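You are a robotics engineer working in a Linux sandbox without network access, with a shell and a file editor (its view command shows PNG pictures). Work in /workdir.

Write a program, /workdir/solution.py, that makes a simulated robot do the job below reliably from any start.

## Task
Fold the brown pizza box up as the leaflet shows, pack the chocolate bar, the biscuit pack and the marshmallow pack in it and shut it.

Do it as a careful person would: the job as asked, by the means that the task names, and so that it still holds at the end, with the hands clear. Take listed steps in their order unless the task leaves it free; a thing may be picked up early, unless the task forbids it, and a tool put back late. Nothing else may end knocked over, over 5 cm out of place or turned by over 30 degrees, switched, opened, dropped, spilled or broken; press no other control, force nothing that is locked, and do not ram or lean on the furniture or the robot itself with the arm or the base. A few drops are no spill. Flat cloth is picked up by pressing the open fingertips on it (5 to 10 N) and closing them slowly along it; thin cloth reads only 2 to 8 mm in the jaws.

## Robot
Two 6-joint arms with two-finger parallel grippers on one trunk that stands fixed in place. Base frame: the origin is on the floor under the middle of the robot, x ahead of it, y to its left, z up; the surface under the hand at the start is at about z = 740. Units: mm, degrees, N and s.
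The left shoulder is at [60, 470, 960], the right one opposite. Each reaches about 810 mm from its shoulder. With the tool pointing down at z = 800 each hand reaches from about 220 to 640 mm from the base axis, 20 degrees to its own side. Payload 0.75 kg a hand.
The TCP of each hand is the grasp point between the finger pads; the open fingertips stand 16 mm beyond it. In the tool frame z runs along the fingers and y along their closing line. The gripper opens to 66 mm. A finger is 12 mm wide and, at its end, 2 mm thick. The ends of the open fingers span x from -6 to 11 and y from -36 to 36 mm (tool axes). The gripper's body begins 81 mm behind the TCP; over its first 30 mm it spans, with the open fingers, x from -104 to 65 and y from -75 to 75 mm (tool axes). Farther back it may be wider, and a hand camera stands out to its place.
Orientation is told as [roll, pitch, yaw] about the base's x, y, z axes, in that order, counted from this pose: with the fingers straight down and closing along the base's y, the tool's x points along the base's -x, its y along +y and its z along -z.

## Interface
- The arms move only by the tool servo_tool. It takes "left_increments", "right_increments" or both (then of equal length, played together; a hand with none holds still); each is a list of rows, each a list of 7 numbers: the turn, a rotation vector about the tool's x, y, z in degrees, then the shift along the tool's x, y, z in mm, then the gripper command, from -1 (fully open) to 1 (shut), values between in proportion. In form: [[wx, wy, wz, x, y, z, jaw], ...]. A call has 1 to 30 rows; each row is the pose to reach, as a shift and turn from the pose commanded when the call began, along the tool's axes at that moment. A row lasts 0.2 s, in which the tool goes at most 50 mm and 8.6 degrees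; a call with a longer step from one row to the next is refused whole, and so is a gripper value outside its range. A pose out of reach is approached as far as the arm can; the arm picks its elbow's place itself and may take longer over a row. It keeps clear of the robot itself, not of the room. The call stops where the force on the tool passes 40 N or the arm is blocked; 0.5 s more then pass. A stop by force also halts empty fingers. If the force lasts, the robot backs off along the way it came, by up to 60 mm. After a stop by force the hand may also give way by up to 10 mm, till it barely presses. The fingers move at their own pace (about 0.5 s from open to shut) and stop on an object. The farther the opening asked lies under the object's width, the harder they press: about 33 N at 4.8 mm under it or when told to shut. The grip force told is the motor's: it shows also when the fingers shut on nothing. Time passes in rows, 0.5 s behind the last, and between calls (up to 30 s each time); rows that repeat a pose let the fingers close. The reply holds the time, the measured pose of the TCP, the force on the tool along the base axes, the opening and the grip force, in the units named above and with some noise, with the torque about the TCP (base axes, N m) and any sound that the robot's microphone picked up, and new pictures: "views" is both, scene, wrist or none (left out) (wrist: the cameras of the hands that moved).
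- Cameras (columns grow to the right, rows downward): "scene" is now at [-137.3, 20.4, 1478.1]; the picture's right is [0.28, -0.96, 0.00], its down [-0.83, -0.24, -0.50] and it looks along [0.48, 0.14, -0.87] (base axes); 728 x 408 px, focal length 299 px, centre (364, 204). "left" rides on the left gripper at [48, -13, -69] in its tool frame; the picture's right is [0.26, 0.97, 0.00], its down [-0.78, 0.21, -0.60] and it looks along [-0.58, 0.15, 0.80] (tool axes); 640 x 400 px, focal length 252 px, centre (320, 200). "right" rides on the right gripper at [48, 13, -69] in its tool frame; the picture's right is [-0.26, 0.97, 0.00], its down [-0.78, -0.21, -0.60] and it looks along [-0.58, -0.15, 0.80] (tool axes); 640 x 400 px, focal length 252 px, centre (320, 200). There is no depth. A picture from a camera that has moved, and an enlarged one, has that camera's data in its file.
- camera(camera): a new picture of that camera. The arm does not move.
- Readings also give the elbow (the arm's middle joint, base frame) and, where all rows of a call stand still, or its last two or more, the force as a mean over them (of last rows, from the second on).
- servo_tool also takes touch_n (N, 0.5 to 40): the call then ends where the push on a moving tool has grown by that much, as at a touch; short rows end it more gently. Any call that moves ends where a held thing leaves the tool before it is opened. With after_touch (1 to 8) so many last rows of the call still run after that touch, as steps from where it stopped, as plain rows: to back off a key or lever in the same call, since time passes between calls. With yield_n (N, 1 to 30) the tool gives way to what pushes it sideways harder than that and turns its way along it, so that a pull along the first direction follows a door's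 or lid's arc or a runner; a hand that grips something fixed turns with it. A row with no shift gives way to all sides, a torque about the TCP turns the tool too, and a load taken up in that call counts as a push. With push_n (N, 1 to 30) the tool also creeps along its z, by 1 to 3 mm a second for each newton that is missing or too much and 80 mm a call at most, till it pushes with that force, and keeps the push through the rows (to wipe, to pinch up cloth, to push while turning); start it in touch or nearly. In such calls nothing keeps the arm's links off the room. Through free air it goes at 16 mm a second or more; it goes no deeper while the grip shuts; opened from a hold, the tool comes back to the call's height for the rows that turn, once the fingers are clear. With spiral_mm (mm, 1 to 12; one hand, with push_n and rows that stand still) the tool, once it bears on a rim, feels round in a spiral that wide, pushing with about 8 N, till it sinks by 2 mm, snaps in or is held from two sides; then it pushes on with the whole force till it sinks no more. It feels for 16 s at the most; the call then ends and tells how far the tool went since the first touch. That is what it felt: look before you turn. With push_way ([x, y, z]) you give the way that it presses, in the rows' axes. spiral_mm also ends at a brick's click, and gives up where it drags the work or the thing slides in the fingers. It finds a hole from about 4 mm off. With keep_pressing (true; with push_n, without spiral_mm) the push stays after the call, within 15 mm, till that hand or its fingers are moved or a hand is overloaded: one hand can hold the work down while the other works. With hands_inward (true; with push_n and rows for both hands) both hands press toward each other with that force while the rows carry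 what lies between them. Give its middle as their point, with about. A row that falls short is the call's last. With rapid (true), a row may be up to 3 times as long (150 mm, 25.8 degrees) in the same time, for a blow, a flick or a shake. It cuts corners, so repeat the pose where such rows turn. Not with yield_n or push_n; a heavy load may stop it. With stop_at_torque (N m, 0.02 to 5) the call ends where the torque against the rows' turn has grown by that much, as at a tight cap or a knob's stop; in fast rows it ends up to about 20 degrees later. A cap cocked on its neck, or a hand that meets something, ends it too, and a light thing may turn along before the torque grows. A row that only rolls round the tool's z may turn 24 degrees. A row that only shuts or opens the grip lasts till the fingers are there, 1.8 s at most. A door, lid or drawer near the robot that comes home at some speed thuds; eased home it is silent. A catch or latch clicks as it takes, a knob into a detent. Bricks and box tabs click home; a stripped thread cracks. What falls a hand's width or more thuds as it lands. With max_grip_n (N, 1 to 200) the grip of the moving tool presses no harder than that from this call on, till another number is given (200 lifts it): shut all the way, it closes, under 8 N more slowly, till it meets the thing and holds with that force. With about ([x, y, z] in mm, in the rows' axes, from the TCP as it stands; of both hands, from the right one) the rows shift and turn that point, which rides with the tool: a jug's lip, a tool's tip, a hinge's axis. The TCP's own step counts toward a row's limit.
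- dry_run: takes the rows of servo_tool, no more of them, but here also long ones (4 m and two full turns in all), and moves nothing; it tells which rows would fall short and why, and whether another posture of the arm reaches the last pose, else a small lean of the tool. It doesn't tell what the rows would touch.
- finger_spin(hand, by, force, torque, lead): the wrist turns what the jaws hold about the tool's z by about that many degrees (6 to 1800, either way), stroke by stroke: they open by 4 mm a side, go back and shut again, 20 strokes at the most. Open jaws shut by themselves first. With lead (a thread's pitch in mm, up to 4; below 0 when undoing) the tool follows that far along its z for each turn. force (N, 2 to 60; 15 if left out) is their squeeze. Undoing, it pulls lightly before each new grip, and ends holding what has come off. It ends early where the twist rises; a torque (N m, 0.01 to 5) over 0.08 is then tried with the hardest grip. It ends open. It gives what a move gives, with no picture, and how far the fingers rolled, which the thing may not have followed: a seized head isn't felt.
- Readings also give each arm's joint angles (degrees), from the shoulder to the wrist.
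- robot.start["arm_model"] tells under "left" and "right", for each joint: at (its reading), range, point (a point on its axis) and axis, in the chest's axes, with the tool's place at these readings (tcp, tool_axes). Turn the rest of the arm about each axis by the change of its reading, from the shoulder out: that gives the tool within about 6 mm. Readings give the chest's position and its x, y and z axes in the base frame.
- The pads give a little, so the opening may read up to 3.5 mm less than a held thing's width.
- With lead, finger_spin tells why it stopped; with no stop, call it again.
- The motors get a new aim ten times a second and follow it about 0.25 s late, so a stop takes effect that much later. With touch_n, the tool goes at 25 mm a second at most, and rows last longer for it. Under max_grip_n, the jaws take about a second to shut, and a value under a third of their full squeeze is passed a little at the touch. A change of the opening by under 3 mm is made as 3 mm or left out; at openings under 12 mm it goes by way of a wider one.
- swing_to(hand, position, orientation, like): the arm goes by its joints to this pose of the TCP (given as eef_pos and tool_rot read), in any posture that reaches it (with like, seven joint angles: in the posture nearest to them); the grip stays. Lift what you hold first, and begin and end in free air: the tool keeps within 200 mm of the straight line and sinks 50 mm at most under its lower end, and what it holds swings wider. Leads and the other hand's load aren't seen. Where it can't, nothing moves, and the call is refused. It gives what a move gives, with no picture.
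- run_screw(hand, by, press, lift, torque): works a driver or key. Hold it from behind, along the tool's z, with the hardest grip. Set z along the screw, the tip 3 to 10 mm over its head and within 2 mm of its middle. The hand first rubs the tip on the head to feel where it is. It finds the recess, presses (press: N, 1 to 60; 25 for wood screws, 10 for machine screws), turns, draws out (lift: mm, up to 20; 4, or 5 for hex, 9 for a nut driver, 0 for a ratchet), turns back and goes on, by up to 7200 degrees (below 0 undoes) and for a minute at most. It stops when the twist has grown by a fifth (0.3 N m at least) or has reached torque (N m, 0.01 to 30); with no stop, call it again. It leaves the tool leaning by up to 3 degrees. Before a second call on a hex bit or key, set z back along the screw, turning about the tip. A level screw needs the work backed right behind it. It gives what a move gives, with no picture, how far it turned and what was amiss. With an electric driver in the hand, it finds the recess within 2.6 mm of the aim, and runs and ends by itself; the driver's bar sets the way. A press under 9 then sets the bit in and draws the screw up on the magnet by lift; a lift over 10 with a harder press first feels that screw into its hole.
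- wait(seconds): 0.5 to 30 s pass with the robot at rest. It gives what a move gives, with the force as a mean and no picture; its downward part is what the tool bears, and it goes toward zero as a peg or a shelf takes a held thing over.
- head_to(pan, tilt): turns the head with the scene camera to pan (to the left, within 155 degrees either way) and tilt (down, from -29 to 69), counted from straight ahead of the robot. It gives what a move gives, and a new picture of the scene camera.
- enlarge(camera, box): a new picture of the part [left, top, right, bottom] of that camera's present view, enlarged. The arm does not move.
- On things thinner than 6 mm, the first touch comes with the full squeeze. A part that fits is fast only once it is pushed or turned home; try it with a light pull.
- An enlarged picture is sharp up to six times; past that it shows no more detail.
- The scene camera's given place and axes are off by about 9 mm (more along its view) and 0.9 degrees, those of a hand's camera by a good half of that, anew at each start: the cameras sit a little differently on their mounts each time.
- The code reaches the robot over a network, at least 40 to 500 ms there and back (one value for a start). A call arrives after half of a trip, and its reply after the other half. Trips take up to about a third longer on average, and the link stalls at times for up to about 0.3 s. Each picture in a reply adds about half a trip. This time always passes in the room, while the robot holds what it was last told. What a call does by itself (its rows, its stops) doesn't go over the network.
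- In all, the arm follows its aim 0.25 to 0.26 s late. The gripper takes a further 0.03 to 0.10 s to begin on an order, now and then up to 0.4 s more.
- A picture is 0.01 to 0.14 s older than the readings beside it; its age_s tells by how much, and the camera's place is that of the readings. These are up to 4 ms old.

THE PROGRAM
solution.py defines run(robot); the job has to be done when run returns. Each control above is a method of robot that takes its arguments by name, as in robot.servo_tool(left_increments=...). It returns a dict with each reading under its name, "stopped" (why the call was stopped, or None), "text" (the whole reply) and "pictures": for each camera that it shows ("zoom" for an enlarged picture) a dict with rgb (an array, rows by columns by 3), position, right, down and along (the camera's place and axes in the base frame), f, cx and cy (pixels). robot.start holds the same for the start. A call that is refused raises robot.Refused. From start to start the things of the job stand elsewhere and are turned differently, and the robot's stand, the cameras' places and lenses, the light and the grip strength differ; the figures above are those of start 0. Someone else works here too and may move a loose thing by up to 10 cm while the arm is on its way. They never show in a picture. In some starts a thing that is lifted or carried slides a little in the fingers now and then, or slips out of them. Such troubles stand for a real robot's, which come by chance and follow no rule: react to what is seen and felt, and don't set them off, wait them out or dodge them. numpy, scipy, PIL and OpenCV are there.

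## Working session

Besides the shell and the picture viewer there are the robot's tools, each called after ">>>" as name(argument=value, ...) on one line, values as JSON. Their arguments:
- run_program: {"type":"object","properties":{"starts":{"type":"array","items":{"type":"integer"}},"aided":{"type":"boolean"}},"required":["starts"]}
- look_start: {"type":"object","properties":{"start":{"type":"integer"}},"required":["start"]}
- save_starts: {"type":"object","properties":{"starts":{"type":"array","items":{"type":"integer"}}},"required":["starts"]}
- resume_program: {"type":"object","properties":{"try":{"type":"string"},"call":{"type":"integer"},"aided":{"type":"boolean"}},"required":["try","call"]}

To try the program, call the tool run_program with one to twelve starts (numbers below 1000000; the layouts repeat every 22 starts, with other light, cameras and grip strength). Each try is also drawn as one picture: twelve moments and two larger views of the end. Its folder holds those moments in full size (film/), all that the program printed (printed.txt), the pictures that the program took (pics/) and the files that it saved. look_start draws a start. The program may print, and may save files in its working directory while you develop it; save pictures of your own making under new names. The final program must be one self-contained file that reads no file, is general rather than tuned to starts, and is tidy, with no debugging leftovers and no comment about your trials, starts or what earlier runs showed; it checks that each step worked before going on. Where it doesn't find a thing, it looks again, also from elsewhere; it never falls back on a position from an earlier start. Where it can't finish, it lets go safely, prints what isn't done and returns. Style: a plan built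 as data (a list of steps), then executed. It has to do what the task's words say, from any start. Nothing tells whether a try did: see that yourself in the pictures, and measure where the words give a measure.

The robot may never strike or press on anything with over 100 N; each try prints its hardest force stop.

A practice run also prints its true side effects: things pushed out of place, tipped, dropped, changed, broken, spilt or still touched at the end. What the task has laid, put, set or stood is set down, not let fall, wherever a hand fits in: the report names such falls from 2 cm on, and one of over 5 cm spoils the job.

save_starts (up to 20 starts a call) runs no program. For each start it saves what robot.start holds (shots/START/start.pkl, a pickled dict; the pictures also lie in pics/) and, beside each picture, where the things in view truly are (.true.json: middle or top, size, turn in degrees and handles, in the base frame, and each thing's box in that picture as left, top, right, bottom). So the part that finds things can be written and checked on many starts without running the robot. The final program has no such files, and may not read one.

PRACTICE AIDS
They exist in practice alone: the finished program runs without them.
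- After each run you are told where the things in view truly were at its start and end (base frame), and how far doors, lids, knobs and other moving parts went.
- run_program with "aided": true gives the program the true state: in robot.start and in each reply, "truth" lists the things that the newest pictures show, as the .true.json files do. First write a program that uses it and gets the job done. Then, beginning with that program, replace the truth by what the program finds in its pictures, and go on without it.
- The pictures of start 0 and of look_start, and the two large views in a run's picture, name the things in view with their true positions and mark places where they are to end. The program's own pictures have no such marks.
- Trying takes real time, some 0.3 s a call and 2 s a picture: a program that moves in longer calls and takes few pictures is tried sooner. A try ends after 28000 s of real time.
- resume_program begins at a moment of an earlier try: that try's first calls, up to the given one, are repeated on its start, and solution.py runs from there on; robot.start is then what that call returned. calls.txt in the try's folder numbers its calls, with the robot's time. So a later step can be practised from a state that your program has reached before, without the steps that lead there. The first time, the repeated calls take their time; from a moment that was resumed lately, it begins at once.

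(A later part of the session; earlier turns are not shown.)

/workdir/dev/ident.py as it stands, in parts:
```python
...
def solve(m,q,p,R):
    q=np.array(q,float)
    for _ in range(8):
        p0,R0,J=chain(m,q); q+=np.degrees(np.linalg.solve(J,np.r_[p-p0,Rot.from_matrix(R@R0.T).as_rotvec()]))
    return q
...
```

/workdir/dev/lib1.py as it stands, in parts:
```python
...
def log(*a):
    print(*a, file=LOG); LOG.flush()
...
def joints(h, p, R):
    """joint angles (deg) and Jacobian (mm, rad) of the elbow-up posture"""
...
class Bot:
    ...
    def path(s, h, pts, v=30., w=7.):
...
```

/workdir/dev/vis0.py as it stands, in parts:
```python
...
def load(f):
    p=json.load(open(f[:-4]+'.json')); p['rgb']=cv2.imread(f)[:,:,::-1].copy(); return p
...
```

```bash
cd /workdir; cat > dev/model.py <<'E'
import numpy as np, cv2
from scipy.spatial.transform import Rotation as Rot
def turn(rv): return Rot.from_rotvec(np.radians(rv)).as_matrix()
def mirror(P, sx=1, sy=1): return [(x * sx, y * sy) for x, y in P]
def both(P): return P + mirror(P[::-1], -1)
EAR = [(94.5, 93.2), (141.5, 93.2), (141.5, 131), (131.5, 151), (94.5, 151)]
WING = [(87.3, 151), (104, 160), (120, 177), (131, 198), (131, 305), (87.3, 321.5)]
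TAB = [(34, -202), (67.5, -202), (66.5, -206), (35, -206)]
# name: parent, a point of the crease, the way the panel lies from it, outlines
PANELS = {'base': (None, (0, 0), (0, 1), [both([(93, -96.6), (93, 96.7)])]),
          'front': ('base', (0, -96.6), (0, -1), [both([(93.5, -96.6), (93.5, -147.7)])]),
          'top': ('front', (0, -147.7), (0, -1), [both([(90, -147.7), (90, -154.2)])]),
          'inner': ('top', (0, -154.2), (0, -1), [both([(89.4, -154.2), (86.5, -203)]), TAB, mirror(TAB, -1)]),
          'back': ('base', (0, 96.7), (0, 1), [both([(92.5, 96.7), (92.5, 147.5)])]),
          'lid': ('back', (0, 147.5), (0, 1), [both([(87.3, 147.5), (87.3, 331)])]),
          'flap': ('lid', (0, 331), (0, 1), [both([(84, 331), (72, 371)])])}
for s, n in ((1, 'R'), (-1, 'L')):
    PANELS['side' + n] = ('base', (91.5 * s, 0), (s, 0), [mirror([(91.5, -93.2), (143, -93.2), (143, 93.2), (91.5, 93.2)], s)])
    PANELS['earF' + n] = ('side' + n, (0, -93.2), (0, -1), [mirror(EAR, s, -1)])
    PANELS['earB' + n] = ('side' + n, (0, 93.2), (0, 1), [mirror(EAR, s)])
    PANELS['wing' + n] = ('lid', (87.3 * s, 0), (s, 0), [mirror(WING, s)])
NAMES = list(PANELS)
def panel_frames(ang):
    """rotation and shift that take flat coordinates (z = 0 on the table) to the box frame"""
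    T = {'base': (np.eye(3), np.zeros(3))}
    for n in NAMES[1:]:
        par, c, d, _ = PANELS[n]; c = np.array([*c, 1.5]); R = turn(np.array([d[1], -d[0], 0.]) * ang.get(n, 0.))
        T[n] = (T[par][0] @ R, T[par][0] @ (c - R @ c) + T[par][1])
    return np.array([T[n][0] for n in NAMES]), np.array([T[n][1] for n in NAMES])
POLYS = [(i, np.array(P, float)) for i, n in enumerate(NAMES) for P in PANELS[n][3]]
def rim(step=5.):
    out = []
    for k, (i, P) in enumerate(POLYS):
        for e, (a, b) in enumerate(zip(P, np.roll(P, -1, 0))):
            L = np.linalg.norm(b - a); t = (b - a) / L; m = max(1, int(L / step))
            for u in (np.arange(m) + .5) / m:
                for z in (0, 3): out.append([i, *(a + u * (b - a)), z, *t, 0, k, e])
    return np.array(out)
RIM = rim()
def to_px(pic, cam, P):
    d = (P - cam[0]) @ cam[1]
    return np.array([pic['cx'], pic['cy']]) - .5 + pic['f'] * d[..., :2] / np.maximum(d[..., 2:], 1), d[..., 2]
def place(T, idx, P): return np.einsum('nij,nj->ni', T[0][idx], P) + T[1][idx]
def outline(pic, cam, T):
    """rim points that stand against the background, with their outward normals in the picture"""
    H, W = pic['rgb'].shape[:2]; mask = np.zeros((2 * H, 2 * W), np.uint8)
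    for i, P in POLYS:
        Q = np.vstack([np.c_[P, np.full(len(P), z)] for z in (0, 3)]) @ T[0][i].T + T[1][i]
        z = (Q - cam[0]) @ cam[1][:, 2]; a, b = np.nonzero((z[:, None] > 20) & (z <= 20))
        Q = np.vstack([Q[z > 20], Q[a] + (Q[b] - Q[a]) * ((z[a] - 20) / (z[a] - z[b]))[:, None]])
        if len(Q) > 2: cv2.fillConvexPoly(mask, cv2.convexHull(np.int32((to_px(pic, cam, Q)[0] * 2 + .5) * 4)), 1, shift=2)
    idx = RIM[:, 0].astype(int)
    uv, z = to_px(pic, cam, place(T, idx, RIM[:, 1:4])); t = to_px(pic, cam, place(T, idx, RIM[:, 1:4] + RIM[:, 4:7]))[0] - uv
    n = t[:, ::-1] * [1, -1] / (np.linalg.norm(t, axis=1)[:, None] + 1e-9)
    def at(d):
        q = np.clip(np.round((uv + n * d) * 2 + .5), 0, [2 * W - 1, 2 * H - 1]).astype(int); return mask[q[:, 1], q[:, 0]]
    n *= np.where(at(3) > 0, -1, 1)[:, None]
    ok = (z > 30) & (uv > 6).all(1) & (uv < [W - 7, H - 7]).all(1) & (at(1) + at(3) + at(5) == 0) & (at(-2) > 0)
    return np.nonzero(ok)[0], uv[ok], n[ok]
def tone(pic):
    """about +1 on card, -1 on the table, 0 on what is neither"""
    if 'tone' not in pic:
        im = cv2.GaussianBlur(pic['rgb'].astype(np.float32), (0, 0), .8) + 6
        rg = np.log(im[..., 0] / im[..., 1]); bg = np.log(im[..., 2] / im[..., 1]); G = im[..., 1]
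        pic['tone'] = np.float32(np.clip((rg + .03) / .15, -1, 1) * np.clip((G - 40) / 20, 0, 1))
    return pic['tone']
def find_edges(pic, uv, n, reach):
    s = np.arange(-reach - 4, reach + 4.1, .5); t = n[:, ::-1] * [1, -1]
    prof = 0
    for o in (-1.5, 0, 1.5):
        q = np.float32(uv[:, None] + n[:, None] * s[:, None] + t[:, None] * o)
        prof = prof + cv2.remap(tone(pic), q[..., 0], q[..., 1], cv2.INTER_LINEAR) / 3
    c = np.cumsum(np.c_[np.zeros(len(uv)), prof], 1); k = np.arange(8, len(s) - 8)
    inside, outside = (c[:, k] - c[:, k - 7]) / 7, (c[:, k + 8] - c[:, k + 1]) / 7
    score = np.minimum(inside, -outside) * (prof[:, k] > 0) * (prof[:, k + 1] <= 0)
    j = np.argmax((score > .2) * (1.5 - np.abs(s[k]) / reach + score * .3), 1); r = np.arange(len(uv))
    a, b = prof[r, k[j]], prof[r, k[j] + 1]
    return s[k[j]] + .5 * a / np.maximum(a - b, 1e-6), score[r, j] > .2
def fit(pic, state, sigma, reaches=(36, 24, 14, 8, 4, 3)):
    """state(x) gives camera pose in the box frame and panel frames; x is found, with the prior x ~ sigma"""
    x = np.zeros(len(sigma)); sigma = np.array(sigma, float)
    for reach in reaches:
        sel, uv, n = outline(pic, *state(x))
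        if len(sel) < 5: return x, None
        d, ok = find_edges(pic, uv, n, reach); seen = len(sel)
        sel, n, goal = sel[ok], n[ok], (uv + n * d[:, None])[ok]
        if len(sel) < 5: return x, None
        def res(x):
            cam, T = state(x); return ((to_px(pic, cam, place(T, RIM[sel, 0].astype(int), RIM[sel, 1:4]))[0] - goal) * n).sum(1)
        r = res(x); J = np.array([(res(x + e) - r) / e.sum() for e in np.diag(sigma * .01)]).T; x0 = x.copy()
        for scale in np.geomspace(reach / 2, max(reach / 6, .7), 5):
            e = r + J @ (x - x0); w = 1 / (1 + (e / scale) ** 2) ** 2 / (3 * scale) ** 2
            A = J.T @ (J * w[:, None]) + np.diag(sigma ** -2); x = x - np.linalg.solve(A, J.T @ (w * e) + x / sigma ** 2)
    return x, dict(cov=np.linalg.inv(A), res=r + J @ (x - x0), sel=sel, n=n, goal=goal, seen=seen)
def cam_of(pic): return np.array(pic['position'], float), np.array([pic['right'], pic['down'], pic['along']], float).T
def draw(pic, cam, T, info=None):
    im = np.uint8(255 * (pic['rgb'] / 255.) ** .7).copy()
    for u in outline(pic, cam, T)[1]: cv2.circle(im, tuple(np.int32(u + .5).tolist()), 1, (255, 0, 255), -1)
    if info:
        for u, r in zip(info['goal'], info['res']): cv2.circle(im, tuple(np.int32(u + .5).tolist()), 1, (255, 255, 0) if abs(r) < 1.5 else (255, 0, 0), -1)
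    return im
E
cat > dev/cal1.py <<'E'
import sys,pickle,time; sys.path.insert(0,'dev')
from model import *
from PIL import Image
np.set_printoptions(precision=1, suppress=True, linewidth=200)
run=sys.argv[1]
D=pickle.load(open(f'runs/{run}/cal.pkl','rb'))['data']
b=D[0]['truth']['brown pizza box']; c=np.array([*b['centre'][:2],740.]); B=turn([0,0,b['yaw']])
T=panel_frames({}); ims=[]; out=[]
for d in D:
    pic=d['pic']; p,C=cam_of(pic); piv=d.get('p',p)
    def state(x):
        E=turn(x[3:]); return (B.T@(E@(p-piv)+piv+x[:3]-c),B.T@E@C),T
    t=time.time(); x,I=fit(pic,state,[8,8,8,4,4,4] if 'p' in d else [9,9,9,1,1,1])
    print(d['h'][0],x,np.sqrt(np.diag(I['cov'])),len(I['sel']),I['seen'],(abs(I['res'])<1.5).sum(),round(np.median(abs(I['res'])),2))
    ims.append(cv2.resize(draw(pic,*state(x),I),(640,400))); out.append((x,I))
pickle.dump(out,open(f'tmp/fit_{run}.pkl','wb'))
Image.fromarray(np.vstack([np.hstack(ims[i:i+3]) for i in (0,3,17)])).save('tmp/a.png')
E
python3 dev/cal1.py 026_start4
```

```text
s [  7.2  -1.  -20.9   0.4  -1.1  -0.6] [1.9 4.2 2.3 0.2 0.2 0.2] 378 381 347 0.23
r [ 5.4 -0.   2.9 -2.1 -0.9 -0.6] [3.9 6.2 3.  1.1 1.7 1.5] 59 83 49 0.21
r [ 1.8  2.1  0.9  0.4 -1.2  1. ] [5.7 5.3 4.5 1.  0.8 1. ] 70 135 66 0.1
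r [-1.1  1.9 -3.6 -1.   0.2  1.2] [4.9 3.7 4.3 0.8 0.4 0.9] 97 167 95 0.18
r [ 5.2  1.8  3.9  0.1 -1.3  0.9] [5.1 3.9 4.6 0.9 0.5 0.9] 93 129 90 0.14
r [ 1.8  2.   0.7  0.2 -1.   1.1] [5.8 5.5 4.  1.  0.8 1. ] 75 146 71 0.12
r [ 6.6  2.9 -1.7 -0.4 -0.3  1.4] [4.4 4.3 1.4 0.6 0.6 1. ] 90 164 90 0.18
r [ 7.3 -1.8 -4.5 -1.4  0.4  1.3] [2.  2.4 1.1 0.2 0.6 0.2] 73 155 72 0.13
r [ 3.9  1.8 -3.8  1.5 -0.5  1.6] [4.6 4.2 0.9 0.4 1.  0.8] 41 157 40 0.15
r [ 1.4  1.3 -2.3 -1.6  0.6  0.9] [3.6 4.  4.7 1.2 0.7 1. ] 78 78 78 0.17
r [-0.4  4.7 -3.8  0.9  0.6  1.9] [1.  2.5 1.3 0.3 0.3 0.2] 121 158 121 0.15
r [0.6 2.1 1.1 0.2 0.4 1.4] [5.8 5.3 4.3 1.1 1.1 1.6] 47 117 47 0.16
r [-2.7  6.2 -3.   0.8  1.5  1.3] [2.6 1.7 1.3 0.5 0.8 0.8] 42 175 39 0.28
r [ 6.1  1.6 -4.8  0.2 -0.2  2.2] [1.  0.6 1.2 0.1 0.4 0.2] 128 191 120 0.21
r [ 7.1  2.9 -4.4  0.3 -0.8  1.8] [1.1 1.  0.8 0.2 0.3 0.2] 108 159 106 0.18
r [ 0.1  0.   0.2 -0.7 -0.1  0.4] [7.6 8.  6.9 2.2 2.4 3.4] 26 116 26 0.1
r [ 9.3 -5.2 -3.6 -0.8 -0.   1.2] [1.1 1.6 1.1 0.2 0.5 0.3] 85 253 81 0.23
l [-5.2  2.2 12.4  0.1 -1.3 -4.4] [4.2 4.4 0.7 0.2 1.  0.2] 148 223 142 0.17
l [-3.6 -0.3  8.9 -0.1 -3.4 -3.1] [0.8 1.5 1.1 0.1 0.3 0.1] 186 233 186 0.2
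l [-1.8 -5.3  9.5 -0.  -3.2 -3.5] [0.6 0.7 0.7 0.2 0.2 0.2] 106 232 105 0.15
l [-3.7  2.5  5.9  0.6 -3.6 -2. ] [1.9 1.9 1.  0.1 0.3 0.3] 116 175 111 0.19
l [-1.1 -5.1  7.5 -0.  -3.3 -3.4] [2.1 2.8 3.1 0.6 1.  0.5] 111 164 111 0.19
l [-3.5 -6.8 10.5  0.2 -3.2 -3.8] [0.8 0.4 0.8 0.1 0.3 0.1] 199 258 198 0.23
l [-4.7 -6.3  9.6  0.2 -3.5 -3.7] [0.9 0.4 1.2 0.1 0.3 0.1] 209 298 208 0.2
l [ 2.8  0.   5.6  0.9 -1.4 -2.9] [4.1 5.  4.3 0.3 1.3 0.4] 74 212 73 0.16
l [-0.4 -4.3 -0.2  0.5 -2.8 -2.3] [2.8 1.  4.4 0.5 1.1 0.5] 126 149 126 0.23
l [ 4.  -1.5  5.4 -0.1 -3.8 -2.5] [6.9 7.3 4.7 1.1 1.4 1.6] 56 124 49 0.17
l [-4.6  0.9  4.4 -0.2 -3.5 -2.3] [4.1 6.2 5.1 0.7 0.7 0.6] 77 223 77 0.11
l [-0.2 -0.2  9.2 -0.4 -2.1 -3.7] [4.9 4.2 2.7 0.5 1.  0.5] 84 183 77 0.25
l [ 1.1 -3.3  7.4  1.6 -3.2 -3. ] [1.1 0.7 0.6 0.1 0.4 0.2] 170 262 163 0.26
l [-2.  -7.4  8.8 -0.4 -3.  -4.5] [3.2 3.3 3.1 0.5 0.6 0.6] 128 184 127 0.21
l [-3.6 -5.5  9.6  1.1 -4.3 -2.9] [1.9 0.7 0.4 0.1 0.5 0.2] 121 245 121 0.1
l [-0.5 -0.  -0.8  2.6  0.7 -1.5] [7.7 8.  6.9 2.  2.3 3.5] 29 203 29 0.15
```

View /workdir/tmp/a.png

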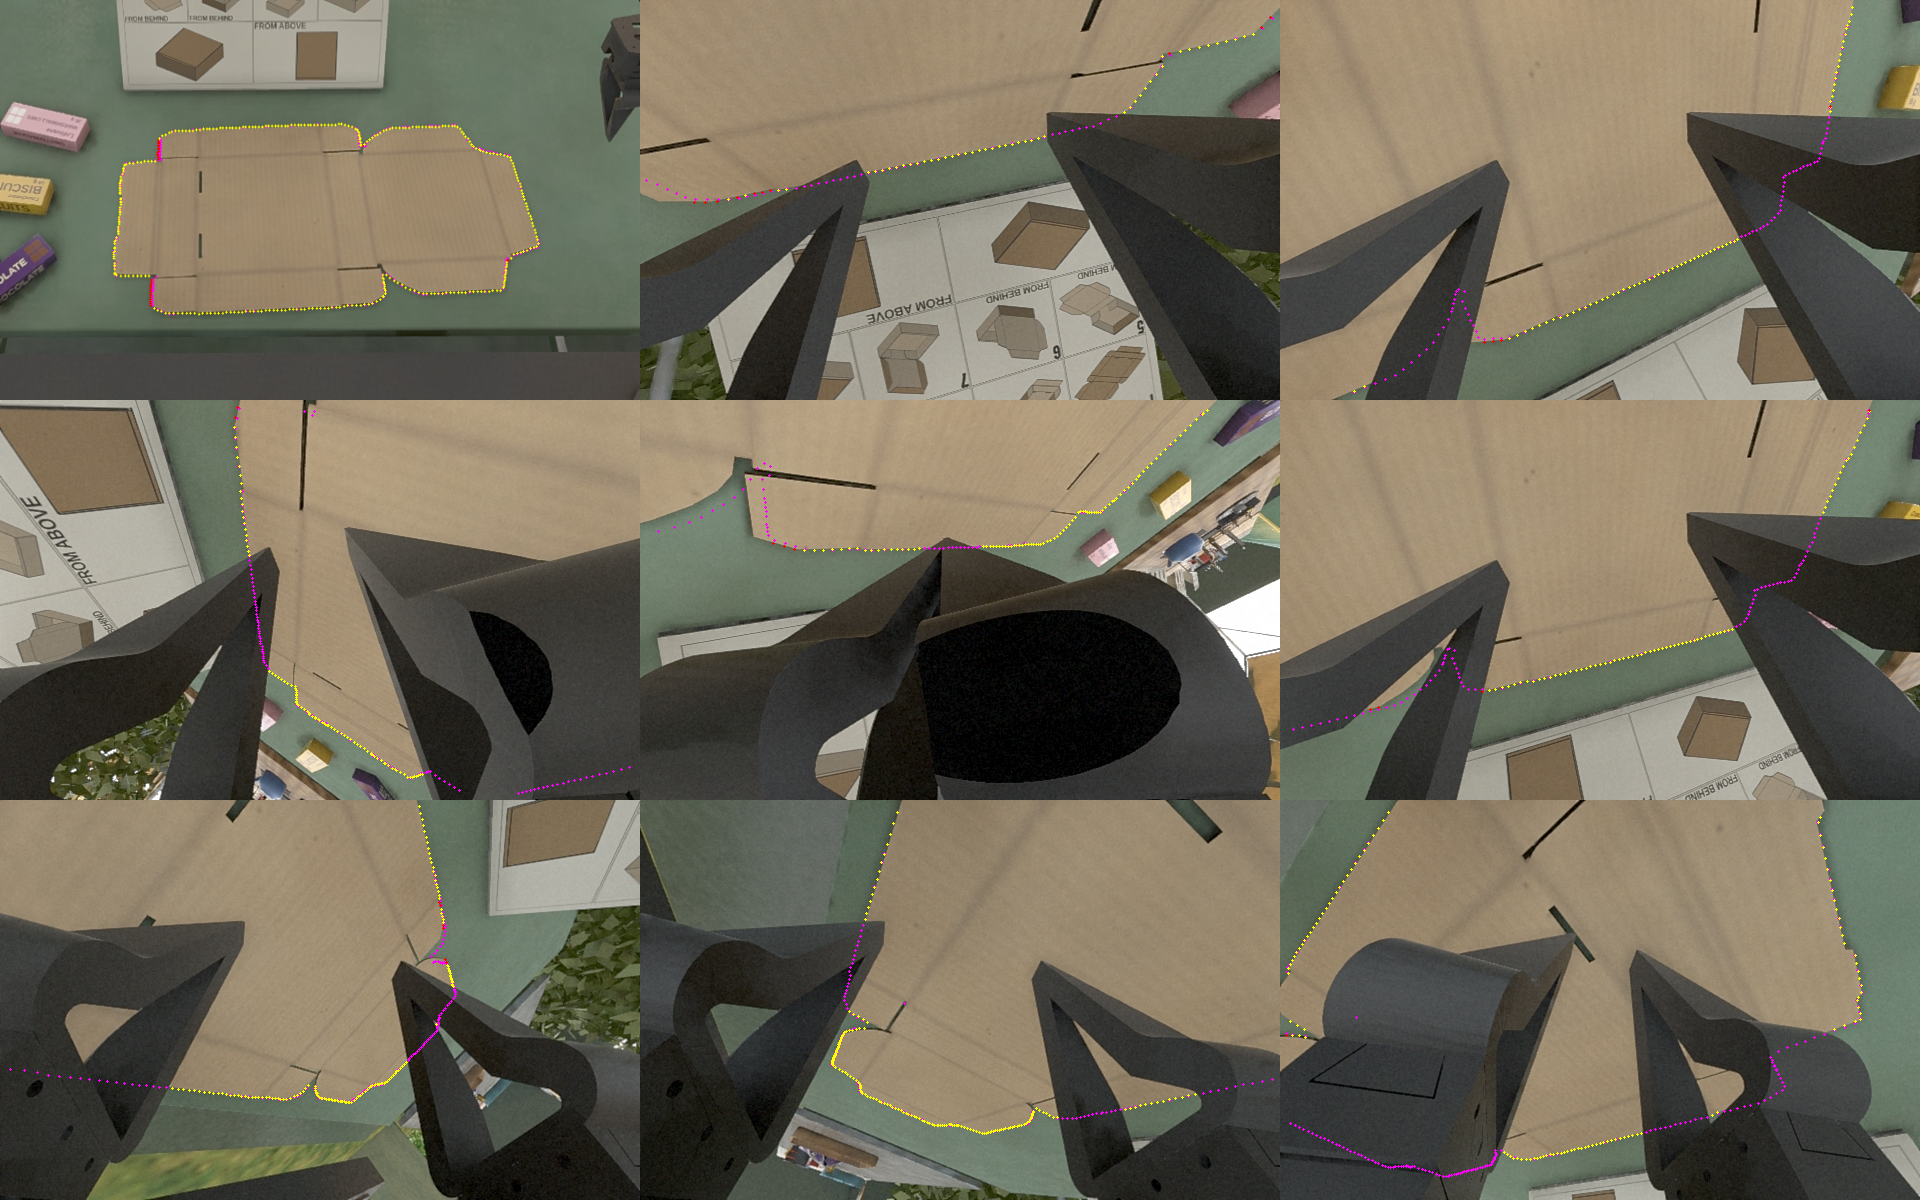

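```bash
cd /workdir; cat > dev/cal2.py <<'E'
import sys,pickle,time,os; sys.path.insert(0,'dev')
from model import *
L={}; os.chdir('tmp'); exec(open('../dev/lib1.py').read(),L); os.chdir('..'); joints=L['joints']
np.set_printoptions(precision=1, suppress=True, linewidth=220)
T=panel_frames({})
def multi(pics,state,sigma,x=None,reaches=(36,20,10,5,3)):
    sigma=np.array(sigma,float); x=np.zeros(len(sigma)) if x is None else x.copy()
    for reach in reaches:
        O=[]
        for k,pic in enumerate(pics):
            cam,pp=state(x,k); sel,uv,n=outline({**pic,**pp},cam,T); d,ok=find_edges(pic,uv,n,reach); O.append((sel[ok],n[ok],(uv+n*d[:,None])[ok]))
        def res(x):
            o=[]
            for k,(sel,n,g) in enumerate(O):
                cam,pp=state(x,k); o.append(((to_px({**pics[k],**pp},cam,RIM[sel,1:4])[0]-g)*n).sum(1))
            return np.concatenate(o)
        r=res(x); J=np.array([(res(x+e)-r)/e.sum() for e in np.diag(sigma*.01)]).T; x0=x.copy()
        for scale in np.geomspace(reach/2,max(reach/6,.7),5):
            e=r+J@(x-x0); w=1/(1+(e/scale)**2)**2/(3*scale)**2
            A=J.T@(J*w[:,None])+np.diag(sigma**-2); x=x-np.linalg.solve(A,J.T@(w*e)+x/sigma**2)
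    return x,np.sqrt(np.diag(np.linalg.inv(A))),res(x),O
if __name__=='__main__':
  allr=[]
  for run in sys.argv[1:]:
    D=pickle.load(open(f'runs/{run}/cal.pkl','rb'))['data']
    b=D[0]['truth']['brown pizza box']; c=np.array([*b['centre'][:2],740.]); B=turn([0,0,b['yaw']])
    for h in ('right','left'):
        H=[d for d in D if d['h']==h]
        for d in H: d['qq'],d['J']=joints(h,d['p'],d['R'])
        def state(x,k):
            d=H[k]; p,C=cam_of(d['pic']); r=np.hypot(*(d['p'][:2]-[60,470 if h=='left' else -470]))
            dq=x[:6]+x[16:22]*d['dir']; dq[1]+=x[22]*(r-450)/100
            e=d['J']@np.radians(dq); E=Rot.from_rotvec(e[3:]).as_matrix()
            p=p+d['R']@x[6:9]; C=d['R']@turn(x[9:12])@d['R'].T@C
            pe=x[23+6*k:29+6*k] if len(x)>23 else np.zeros(6); E=turn(pe[3:])@E
            Bq=B@turn([0,0,x[14]])
            return (Bq.T@(E@(p-d['p'])+d['p']+e[:3]+pe[:3]-c-[x[12],x[13],0]),Bq.T@E@C),dict(f=d['pic']['f']*(1+x[15]/100))
        for name,sg in (('offs',[2]*6+[3]*3+[.5]*3+[1,1,.5,1]+[1e-3]*7),('play',[2]*6+[3]*3+[.5]*3+[1,1,.5,1]+[.5]*7)):
            x,s,r,O=multi([d['pic'] for d in H],state,sg,x if name=='play' else None,(36,20,10,5,3) if name=='offs' else (8,5,3))
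            print(run,h,name,'q',x[:6].round(2),'cam',x[6:12],'box',x[12:16],'play',(x[16:]*10),'med',np.median(abs(r)).round(2),(abs(r)<1.5).sum(),len(r))
        x,s,r,O=multi([d['pic'] for d in H],state,sg+[1,1,1,.3,.3,.3]*16,np.r_[x,np.zeros(96)],(6,3))
        print('   free: q',x[:6].round(2),'cam',x[6:12],'box',x[12:16],'play',x[16:23]*10,'med',np.median(abs(r)).round(2),(abs(r)<1.5).sum(),'rms per pic',x[23:].reshape(-1,6).std(0).round(2))
        allr.append((r,O,[state(x,k)[0] for k in range(16)]))
  pickle.dump(allr,open('tmp/allr.pkl','wb'))
E
time python3 dev/cal2.py 026_start4 026_start16
```

```text
026_start4 right offs q [-0.2 -0.1 -0.1  0.5  0.4 -2.5] cam [-6.7  0.7  5.1  0.1 -0.5 -0.2] box [-0.7 -1.1  0.4  0.5] play [ 0. -0. -0. -0. -0.  0. -0.] med 0.28 1156 1253
026_start4 right play q [-0.3  0.1 -0.2  0.5  0.4 -2.6] cam [-5.8  0.8  4.1  0.1 -0.6 -0.2] box [-0.4 -0.8  0.4  0.8] play [-0.1  0.1 -0.1  0.2 -0.3  1.  -0.4] med 0.25 1164 1234
   free: q [-0.3  0.3 -0.4  0.6  0.4 -2.5] cam [-5.2  1.   3.1  0.1 -0.6 -0.2] box [-0.2 -0.3  0.2  0.7] play [-0.2  0.2 -0.2  1.2 -0.3  1.7 -0.7] med 0.19 1192 rms per pic [0.2 0.1 0.2 0.1 0.1 0.1]
026_start4 left offs q [-1.6 -0.2  0.4  3.  -2.3  0.8] cam [  0.6  -0.7 -11.3   0.4   0.2  -0. ] box [ 0.2 -0.1 -0.1 -0.5] play [ 0. -0.  0. -0.  0. -0. -0.] med 0.35 1890 1958
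026_start4 left play q [-1.7 -0.5  0.7  3.  -2.2  0.9] cam [-0.  -0.2 -9.3  0.4  0.1  0. ] box [ 0.3 -0.1 -0.2 -0.7] play [-0.2 -0.3  0.4 -0.8  1.4 -1.4  0.3] med 0.3 1850 1945
   free: q [-1.5 -0.8  0.9  2.9 -2.3  0.8] cam [-0.2 -0.6 -8.7  0.4  0.2  0.1] box [ 0.1 -0.1  0.  -0.6] play [-0.1 -0.5  0.6 -1.   1.4 -0.8  0.7] med 0.17 1933 rms per pic [0.2 0.2 0.2 0.  0.1 0.1]
026_start16 right offs q [-0.6  0.1 -0.2 -0.8  2.6 -1.9] cam [-0.5 -7.2 -6.  -0.3 -0.2  0. ] box [-1.5 -1.6 -0.6 -0.2] play [ 0.  0. -0. -0. -0.  0. -0.] med 0.62 1179 1357
026_start16 right play q [-0.7  0.3 -0.3 -0.7  2.5 -2. ] cam [-0.5 -6.7 -6.4 -0.2 -0.2 -0. ] box [-1.3 -1.3 -0.6 -0.5] play [-0.   0.2 -0.2 -0.6 -1.5 -0.8 -1.1] med 0.59 1150 1340
   free: q [-0.6  0.1 -0.4 -0.8  2.7 -1.9] cam [-1.  -6.1 -5.6 -0.1 -0.1  0. ] box [-1.  -1.  -0.5 -0.1] play [-0.4  0.1 -0.3 -0.8 -1.7 -1.6 -0.4] med 0.25 1276 rms per pic [0.3 0.2 0.4 0.1 0.1 0.1]
026_start16 left offs q [-0.9  0.1 -0.2  2.4 -0.2  1. ] cam [-2.4  1.1 -7.   0.1  0.5  0. ] box [ 0.2 -0.1 -0.2  0.2] play [ 0.  0. -0. -0.  0.  0. -0.] med 0.29 1578 1625
026_start16 left play q [-0.9  0.1 -0.2  2.4 -0.2  1. ] cam [-2.3  1.1 -6.8  0.1  0.5  0. ] box [ 0.1  0.1 -0.2  0.2] play [ 0.1  0.  -0.1 -0.3  0.1  0.2 -0. ] med 0.27 1564 1616
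   free: q [-0.9 -0.3  0.2  2.3 -0.2  0.9] cam [-2.8  0.8 -4.7  0.   0.6  0.1] box [-0.1  0.2 -0.   0.1] play [ 0.1 -0.2  0.1 -0.9  0.1 -0.5  0.4] med 0.2 1618 rms per pic [0.2 0.1 0.2 0.1 0.1 0. ]
real	0m3.570s
user	0m4.879s
sys	0m0.108s
```

```bash
cd /workdir; cat > tmp/v.py <<'E'
import sys,pickle; sys.path.insert(0,'dev')
from model import *
from PIL import Image
CAM={('4','right'):([-5.2,1,3.1],[.1,-.6,-.2]),('4','left'):([-.2,-.6,-8.7],[.4,.2,.1]),('16','right'):([-1,-6.1,-5.6],[-.1,-.1,0]),('16','left'):([-2.8,.8,-4.7],[0,.6,.1])}
rows=[]
for (s,h),(dp,dr) in CAM.items():
    D=[d for d in pickle.load(open(f'runs/026_start{s}/cal.pkl','rb'))['data'] if d['h']==h and d['w']>60]
    im=np.max([d['pic']['rgb'] for d in D],0); d=D[0]; p,C=cam_of(d['pic']); R=d['R']
    cam=(R.T@(p-d['p'])+dp,turn(dr)@R.T@C); print(s,h,R.T@(p-d['p']),d['pic']['f'],d['w'])
    row=[]
    for sg in (-1,1):
        P=np.array([[x,sg*y,16] for x in (-4,8) for y in (33,35)]); uv=to_px(d['pic'],cam,P)[0]; o=np.int32(uv.mean(0))-[30,20]
        cr=cv2.resize(np.uint8(255*(im[o[1]:o[1]+60,o[0]:o[0]+60]/255)**.55),None,fx=6,fy=6,interpolation=cv2.INTER_CUBIC)
        for u in uv: cv2.circle(cr,tuple(np.int32((u-o+.5)*6).tolist()),3,(255,0,0),-1)
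        row.append(cr)
    rows.append(np.hstack(row))
Image.fromarray(np.vstack([np.hstack(rows[:2]),np.hstack(rows[2:])])).save('tmp/a.png')
E
python3 tmp/v.py
```

```text
4 right [ 47.80032858  12.51014137 -69.42013361] 251.9 65.9
4 left [ 48.76995507 -12.72503666 -69.34446571] 251.9 65.9
16 right [ 47.85112941  12.68540308 -69.50683393] 251.9 66.0
16 left [ 49.07667814 -13.41727166 -68.83281546] 251.9 66.0
```

View /workdir/tmp/a.png

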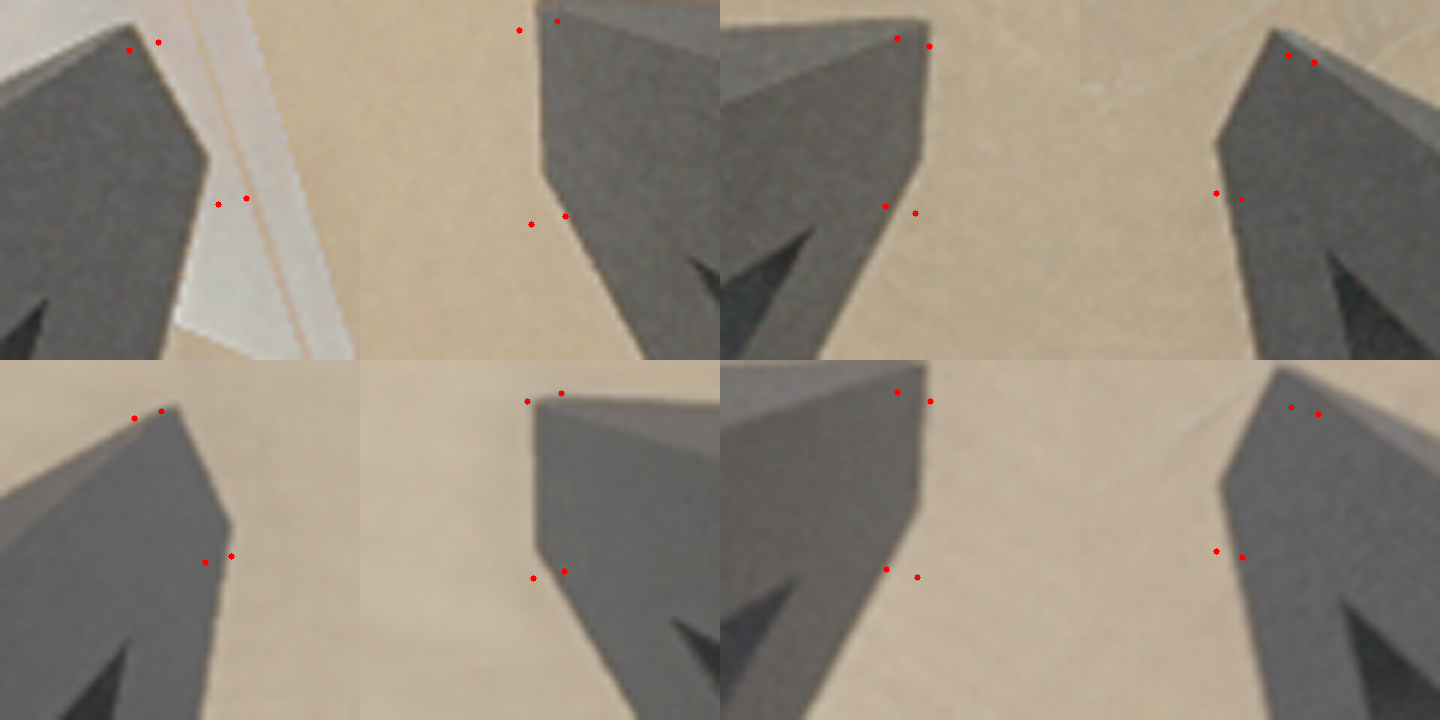

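```bash
cd /workdir; cat > dev/cal3.py <<'E'
import sys,pickle,time,os; sys.path.insert(0,'dev')
from cal2 import *
def fingers(g,w):
    x1,x2,y0,z0,a,b,c=g; P=[];Tn=[];O=[]
    for s in (-1,1):
        A=np.array([x2,s*(w/2+y0),z0]); Bq=np.array([x1,s*(w/2+y0),z0]); mid=(A+Bq)/2+[0,0,-10]
        for p,q,us in ((A,Bq,np.linspace(.2,.8,6)),(Bq,Bq+[-a,0,-1],np.linspace(2,20,8)),(A,A+[b,s*c,-1],np.linspace(2,14,8))):
            for u in us: P.append(p+u*(q-p)); Tn.append(q-p); O.append(mid)
    return np.array(P),np.array(Tn),np.array(O)
def dark_edges(pic,uv,n,reach):
    s=np.arange(-reach-2,reach+2.1,.25); q=np.float32(uv[:,None]+n[:,None]*s[:,None])
    G=cv2.GaussianBlur(pic['rgb'][...,1].astype(np.float32),(0,0),.7); pr=cv2.remap(G,q[...,0],q[...,1],cv2.INTER_LINEAR)
    d=pr[:,8:]-pr[:,:-8]; j=d.argmax(1); r=np.arange(len(j)); wt=np.maximum(d-.6*d.max(1)[:,None],0)*(abs(np.arange(d.shape[1])-j[:,None])<8)
    return (wt*s[4:-4]).sum(1)/(wt.sum(1)+1e-9),d[r,j]>30
S=[]
for run in ('026_start4','026_start16'):
    D=pickle.load(open(f'runs/{run}/cal.pkl','rb'))['data']; b=D[0]['truth']['brown pizza box']
    for h in ('right','left'):
        H=[d for d in D if d['h']==h]
        for d in H: d['qq'],d['J']=joints(h,d['p'],d['R']); d['k']=len(S)
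        S.append((H,np.array([*b['centre'][:2],740.]),turn([0,0,b['yaw']])))
pics=[d for H,_,_ in S for d in H]
# per edge offsets
key=lambda k,e:(k,e)
EID={}
sym=lambda i:NAMES[i].rstrip('RL')
eid=np.array([EID.setdefault((sym(int(r[0])),int(r[8]) if sym(int(r[0])) in('side','earF','earB','wing') else (int(r[7]),int(r[8]))),len(EID)) for r in RIM])
cen=np.array([POLYS[int(k)][1].mean(0) for k in RIM[:,7]]); nr=RIM[:,[5,4]]*[1,-1]; nr*=np.sign(((RIM[:,1:3]-cen)*nr).sum(1))[:,None]; nr=np.c_[nr,np.zeros(len(nr))]
g0=np.array([-1,9,0,16,.33,.42,.36])
sig=np.r_[[3,3,1,3,.3,.3,.3],np.tile([2]*6+[4,4,6]+[.5]*3+[.3,.3,.3,.3]+[.1]*7,4),np.full(len(EID),1.5),.5]
def state(x,d):
    H,c,B=S[d['k']]; g=g0+x[:7]; bias=x[-1]; x=x[7+23*d['k']:][:23]; h=d['h']
    p,C=cam_of(d['pic']); r=np.hypot(*(d['p'][:2]-[60,470 if h=='left' else -470]))
    dq=x[:6]+x[16:22]*d['dir']; dq[1]+=x[22]*(r-450)/100
    e=d['J']@np.radians(dq); E=Rot.from_rotvec(e[3:]).as_matrix(); R=d['R']
    pt=R.T@(p-d['p'])+x[6:9]; Ct=turn(x[9:12])@R.T@C; Bq=B@turn([0,0,x[14]])
    return (Bq.T@(E@R@pt+d['p']+e[:3]-c-[x[12],x[13],0]),Bq.T@E@R@Ct),(pt,Ct),{**d['pic'],'f':d['pic']['f']*(1+x[15]/100)},g
x=np.zeros(len(sig))
for d in pics: tone(d['pic'])
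for reach in (36,20,10,5,3,3):
    O=[]
    for d in pics:
        cam,ct,pp,g=state(x,d); sel,uv,n=outline(pp,cam,T); e,ok=find_edges(pp,uv,n,reach); o=[sel[ok],n[ok],(uv+n*e[:,None])[ok]]
        P,Tn,M=fingers(g,d['w']); uv=to_px(pp,ct,P)[0]; t=to_px(pp,ct,P+Tn*.1)[0]-uv; n=t[:,::-1]*[1,-1]; n/=np.linalg.norm(n,axis=1)[:,None]; n*=np.sign(((uv-to_px(pp,ct,M)[0])*n).sum(1))[:,None]
        e,ok=dark_edges(pp,uv,n,min(reach,14)); ok&=d['w']>10 and reach<30; O.append(o+[ok,n[ok],(uv+n*e[:,None])[ok]])
    def res(x,only=None):
        o=[];f=[]
        for d,(sel,n,g,ok,n2,g2) in zip(pics,O):
            cam,ct,pp,gg=state(x,d); o.append(((to_px(pp,cam,RIM[sel,1:4]+nr[sel]*x[99:][eid[sel]][:,None])[0]-g)*n).sum(1)+x[-1]); f.append(((to_px(pp,ct,fingers(gg,d['w'])[0][ok])[0]-g2)*n2).sum(1))
        res.nf=sum(map(len,f)); return np.concatenate(o+f)
    r=res(x); J=np.array([(res(x+e)-r)/e.sum() for e in np.diag(sig*.01)]).T; x0=x.copy()
    for scale in np.geomspace(reach/2,max(reach/6,.7),5):
        e=r+J@(x-x0); w=1/(1+(e/scale)**2)**2/(3*scale)**2
        A=J.T@(J*w[:,None])+np.diag(sig**-2); x=x-np.linalg.solve(A,J.T@(w*e)+x/sig**2)
    r=res(x); print(reach,np.median(abs(r[:len(r)-res.nf])),np.median(abs(r[-res.nf:])),len(r),res.nf)
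np.set_printoptions(precision=2); sd=np.sqrt(np.diag(np.linalg.inv(A)))
print('finger',g0+x[:7],sd[:7],'bias',x[-1],sd[-1])
for k in range(4): print(x[7+23*k:][:23])
print({k:round(x[99+i],1) for k,i in EID.items() if sd[99+i]<.8})
E
time python3 dev/cal3.py
```

```text
36 1.0408430810953035 1.0408430810953035 6165 0
20 0.37437809035736985 0.6829176706017535 8264 1915
10 0.30645899937495275 0.5205979398837246 8320 1968
5 0.25588647153476407 0.5039954783334046 8239 1962
3 0.23929529601549326 0.4999850745199649 8107 1960
3 0.23962505677729723 0.49766684529360483 8092 1958
finger [-1.52  8.8   0.41 17.25  0.17  0.2   0.46] [0.31 0.22 0.11 0.46 0.02 0.02 0.08] bias 0.4529401624360041 0.1690430851545857
[-0.32 -0.13 -0.01  0.6   0.37 -2.53 -6.74  0.41  5.5   0.07 -0.54 -0.26 -0.05 -0.09  0.23  0.18 -0.01 -0.   -0.    0.02 -0.    0.05 -0.01]
[ -1.63  -0.24   0.44   2.92  -2.31   0.88   0.89  -0.69 -11.85   0.39   0.1   -0.01   0.12  -0.11  -0.19  -0.13   0.01  -0.     0.    -0.02   0.01   0.01   0.01]
[-0.74  0.29 -0.4  -0.78  2.61 -1.85  0.66 -7.1  -6.7  -0.22 -0.35 -0.25 -0.16 -0.1  -0.68 -0.08 -0.01  0.   -0.   -0.05 -0.01  0.01 -0.1 ]
[-1.07  0.47 -0.74  2.43 -0.06  0.83 -3.18  1.25 -7.73  0.04  0.54  0.18 -0.04  0.13 -0.35  0.12  0.01  0.   -0.    0.02  0.    0.02 -0.02]
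{('top', (2, 0)): np.float64(-0.5), ('inner', (3, 0)): np.float64(0.0), ('inner', (3, 1)): np.float64(0.3), ('inner', (3, 2)): np.float64(-0.9), ('inner', (4, 2)): np.float64(-0.4), ('inner', (5, 2)): np.float64(0.3), ('lid', (7, 0)): np.float64(0.1), ('flap', (8, 0)): np.float64(-0.8), ('flap', (8, 1)): np.float64(1.7), ('flap', (8, 2)): np.float64(-1.0), ('side', 1): np.float64(-0.1), ('earF', 1): np.float64(-0.5), ('earF', 2): np.float64(0.4), ('earF', 3): np.float64(1.5), ('earF', 4): np.float64(-0.2), ('earB', 1): np.float64(-0.4), ('earB', 2): np.float64(-0.0), ('earB', 3): np.float64(1.4), ('wing', 0): np.float64(-0.7), ('wing', 1): np.float64(-1.3), ('wing', 2): np.float64(-2.1), ('wing', 3): np.float64(-0.5), ('wing', 4): np.float64(1.5)}
real	0m14.446s
user	0m15.219s
sys	0m0.164s
```

```bash
cd /workdir; cat >> dev/cal3.py <<'E'
np.set_printoptions(precision=1,linewidth=250)
for k in (0,1,2,3):
  for j in (1,2):
    d=pics[16*k+j]; sel,n,g,ok,n2,g2=O[16*k+j]; cam,ct,pp,gg=state(x,d); e=np.full(44,np.nan); e[ok]=((to_px(pp,ct,fingers(gg,d['w'])[0][ok])[0]-g2)*n2).sum(1)
    print(d['h'][0],d['w'],e[[0,5,6,9,13,14,17,21]],e[22+np.array([0,5,6,9,13,14,17,21])])
E
python3 dev/cal3.py | tail -8
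```

```text
r 65.9 [-0.2 -0.1  0.  -0.7 -2.  -0.4 -0.5 -0.3] [ 0.3 -0.1 -0.1  0.6  1.4 -0.1 -0.2  0.3]
r 26.0 [-0.3 -0.1 -0.5 -0.1  0.4  0.6  0.6  nan] [-0.5 -1.6 -1.4  0.4  3.3  0.3  0.4  0.8]
l 65.9 [ 0.  -0.3 -0.7 -0.4  0.6  1.2  1.   nan] [ 1.2  1.4  0.9  0.6  0.2  0.6 -0.1  0.2]
l 26.0 [ nan -1.3 -1.5  0.   2.1  nan  nan  0.7] [0.3 0.5 0.2 0.6 1.4 0.6 nan 0.2]
r 66.0 [ 0.3  nan  0.2  nan  nan -0.2 -0.2 -0.2] [-0.  -0.3 -0.5 -0.3  0.2  0.1  0.1  0.4]
r 26.1 [-0.7 -0.6 -0.7  0.2  1.3  0.3  0.2  0.3] [-0.9 -1.1 -0.9  0.4  2.2  0.1  0.   0.3]
l 66.0 [-0.5 -0.8 -0.6 -0.1  0.7 -0.3  nan  nan] [ 0.6  0.7  1.   0.6  0.2 -0.4 -1.  -1. ]
l 26.1 [-1.3  nan -1.   0.7  3.   nan  nan -0.7] [-0.5 -0.4  0.   0.6  1.1  1.3  nan -0.9]
```

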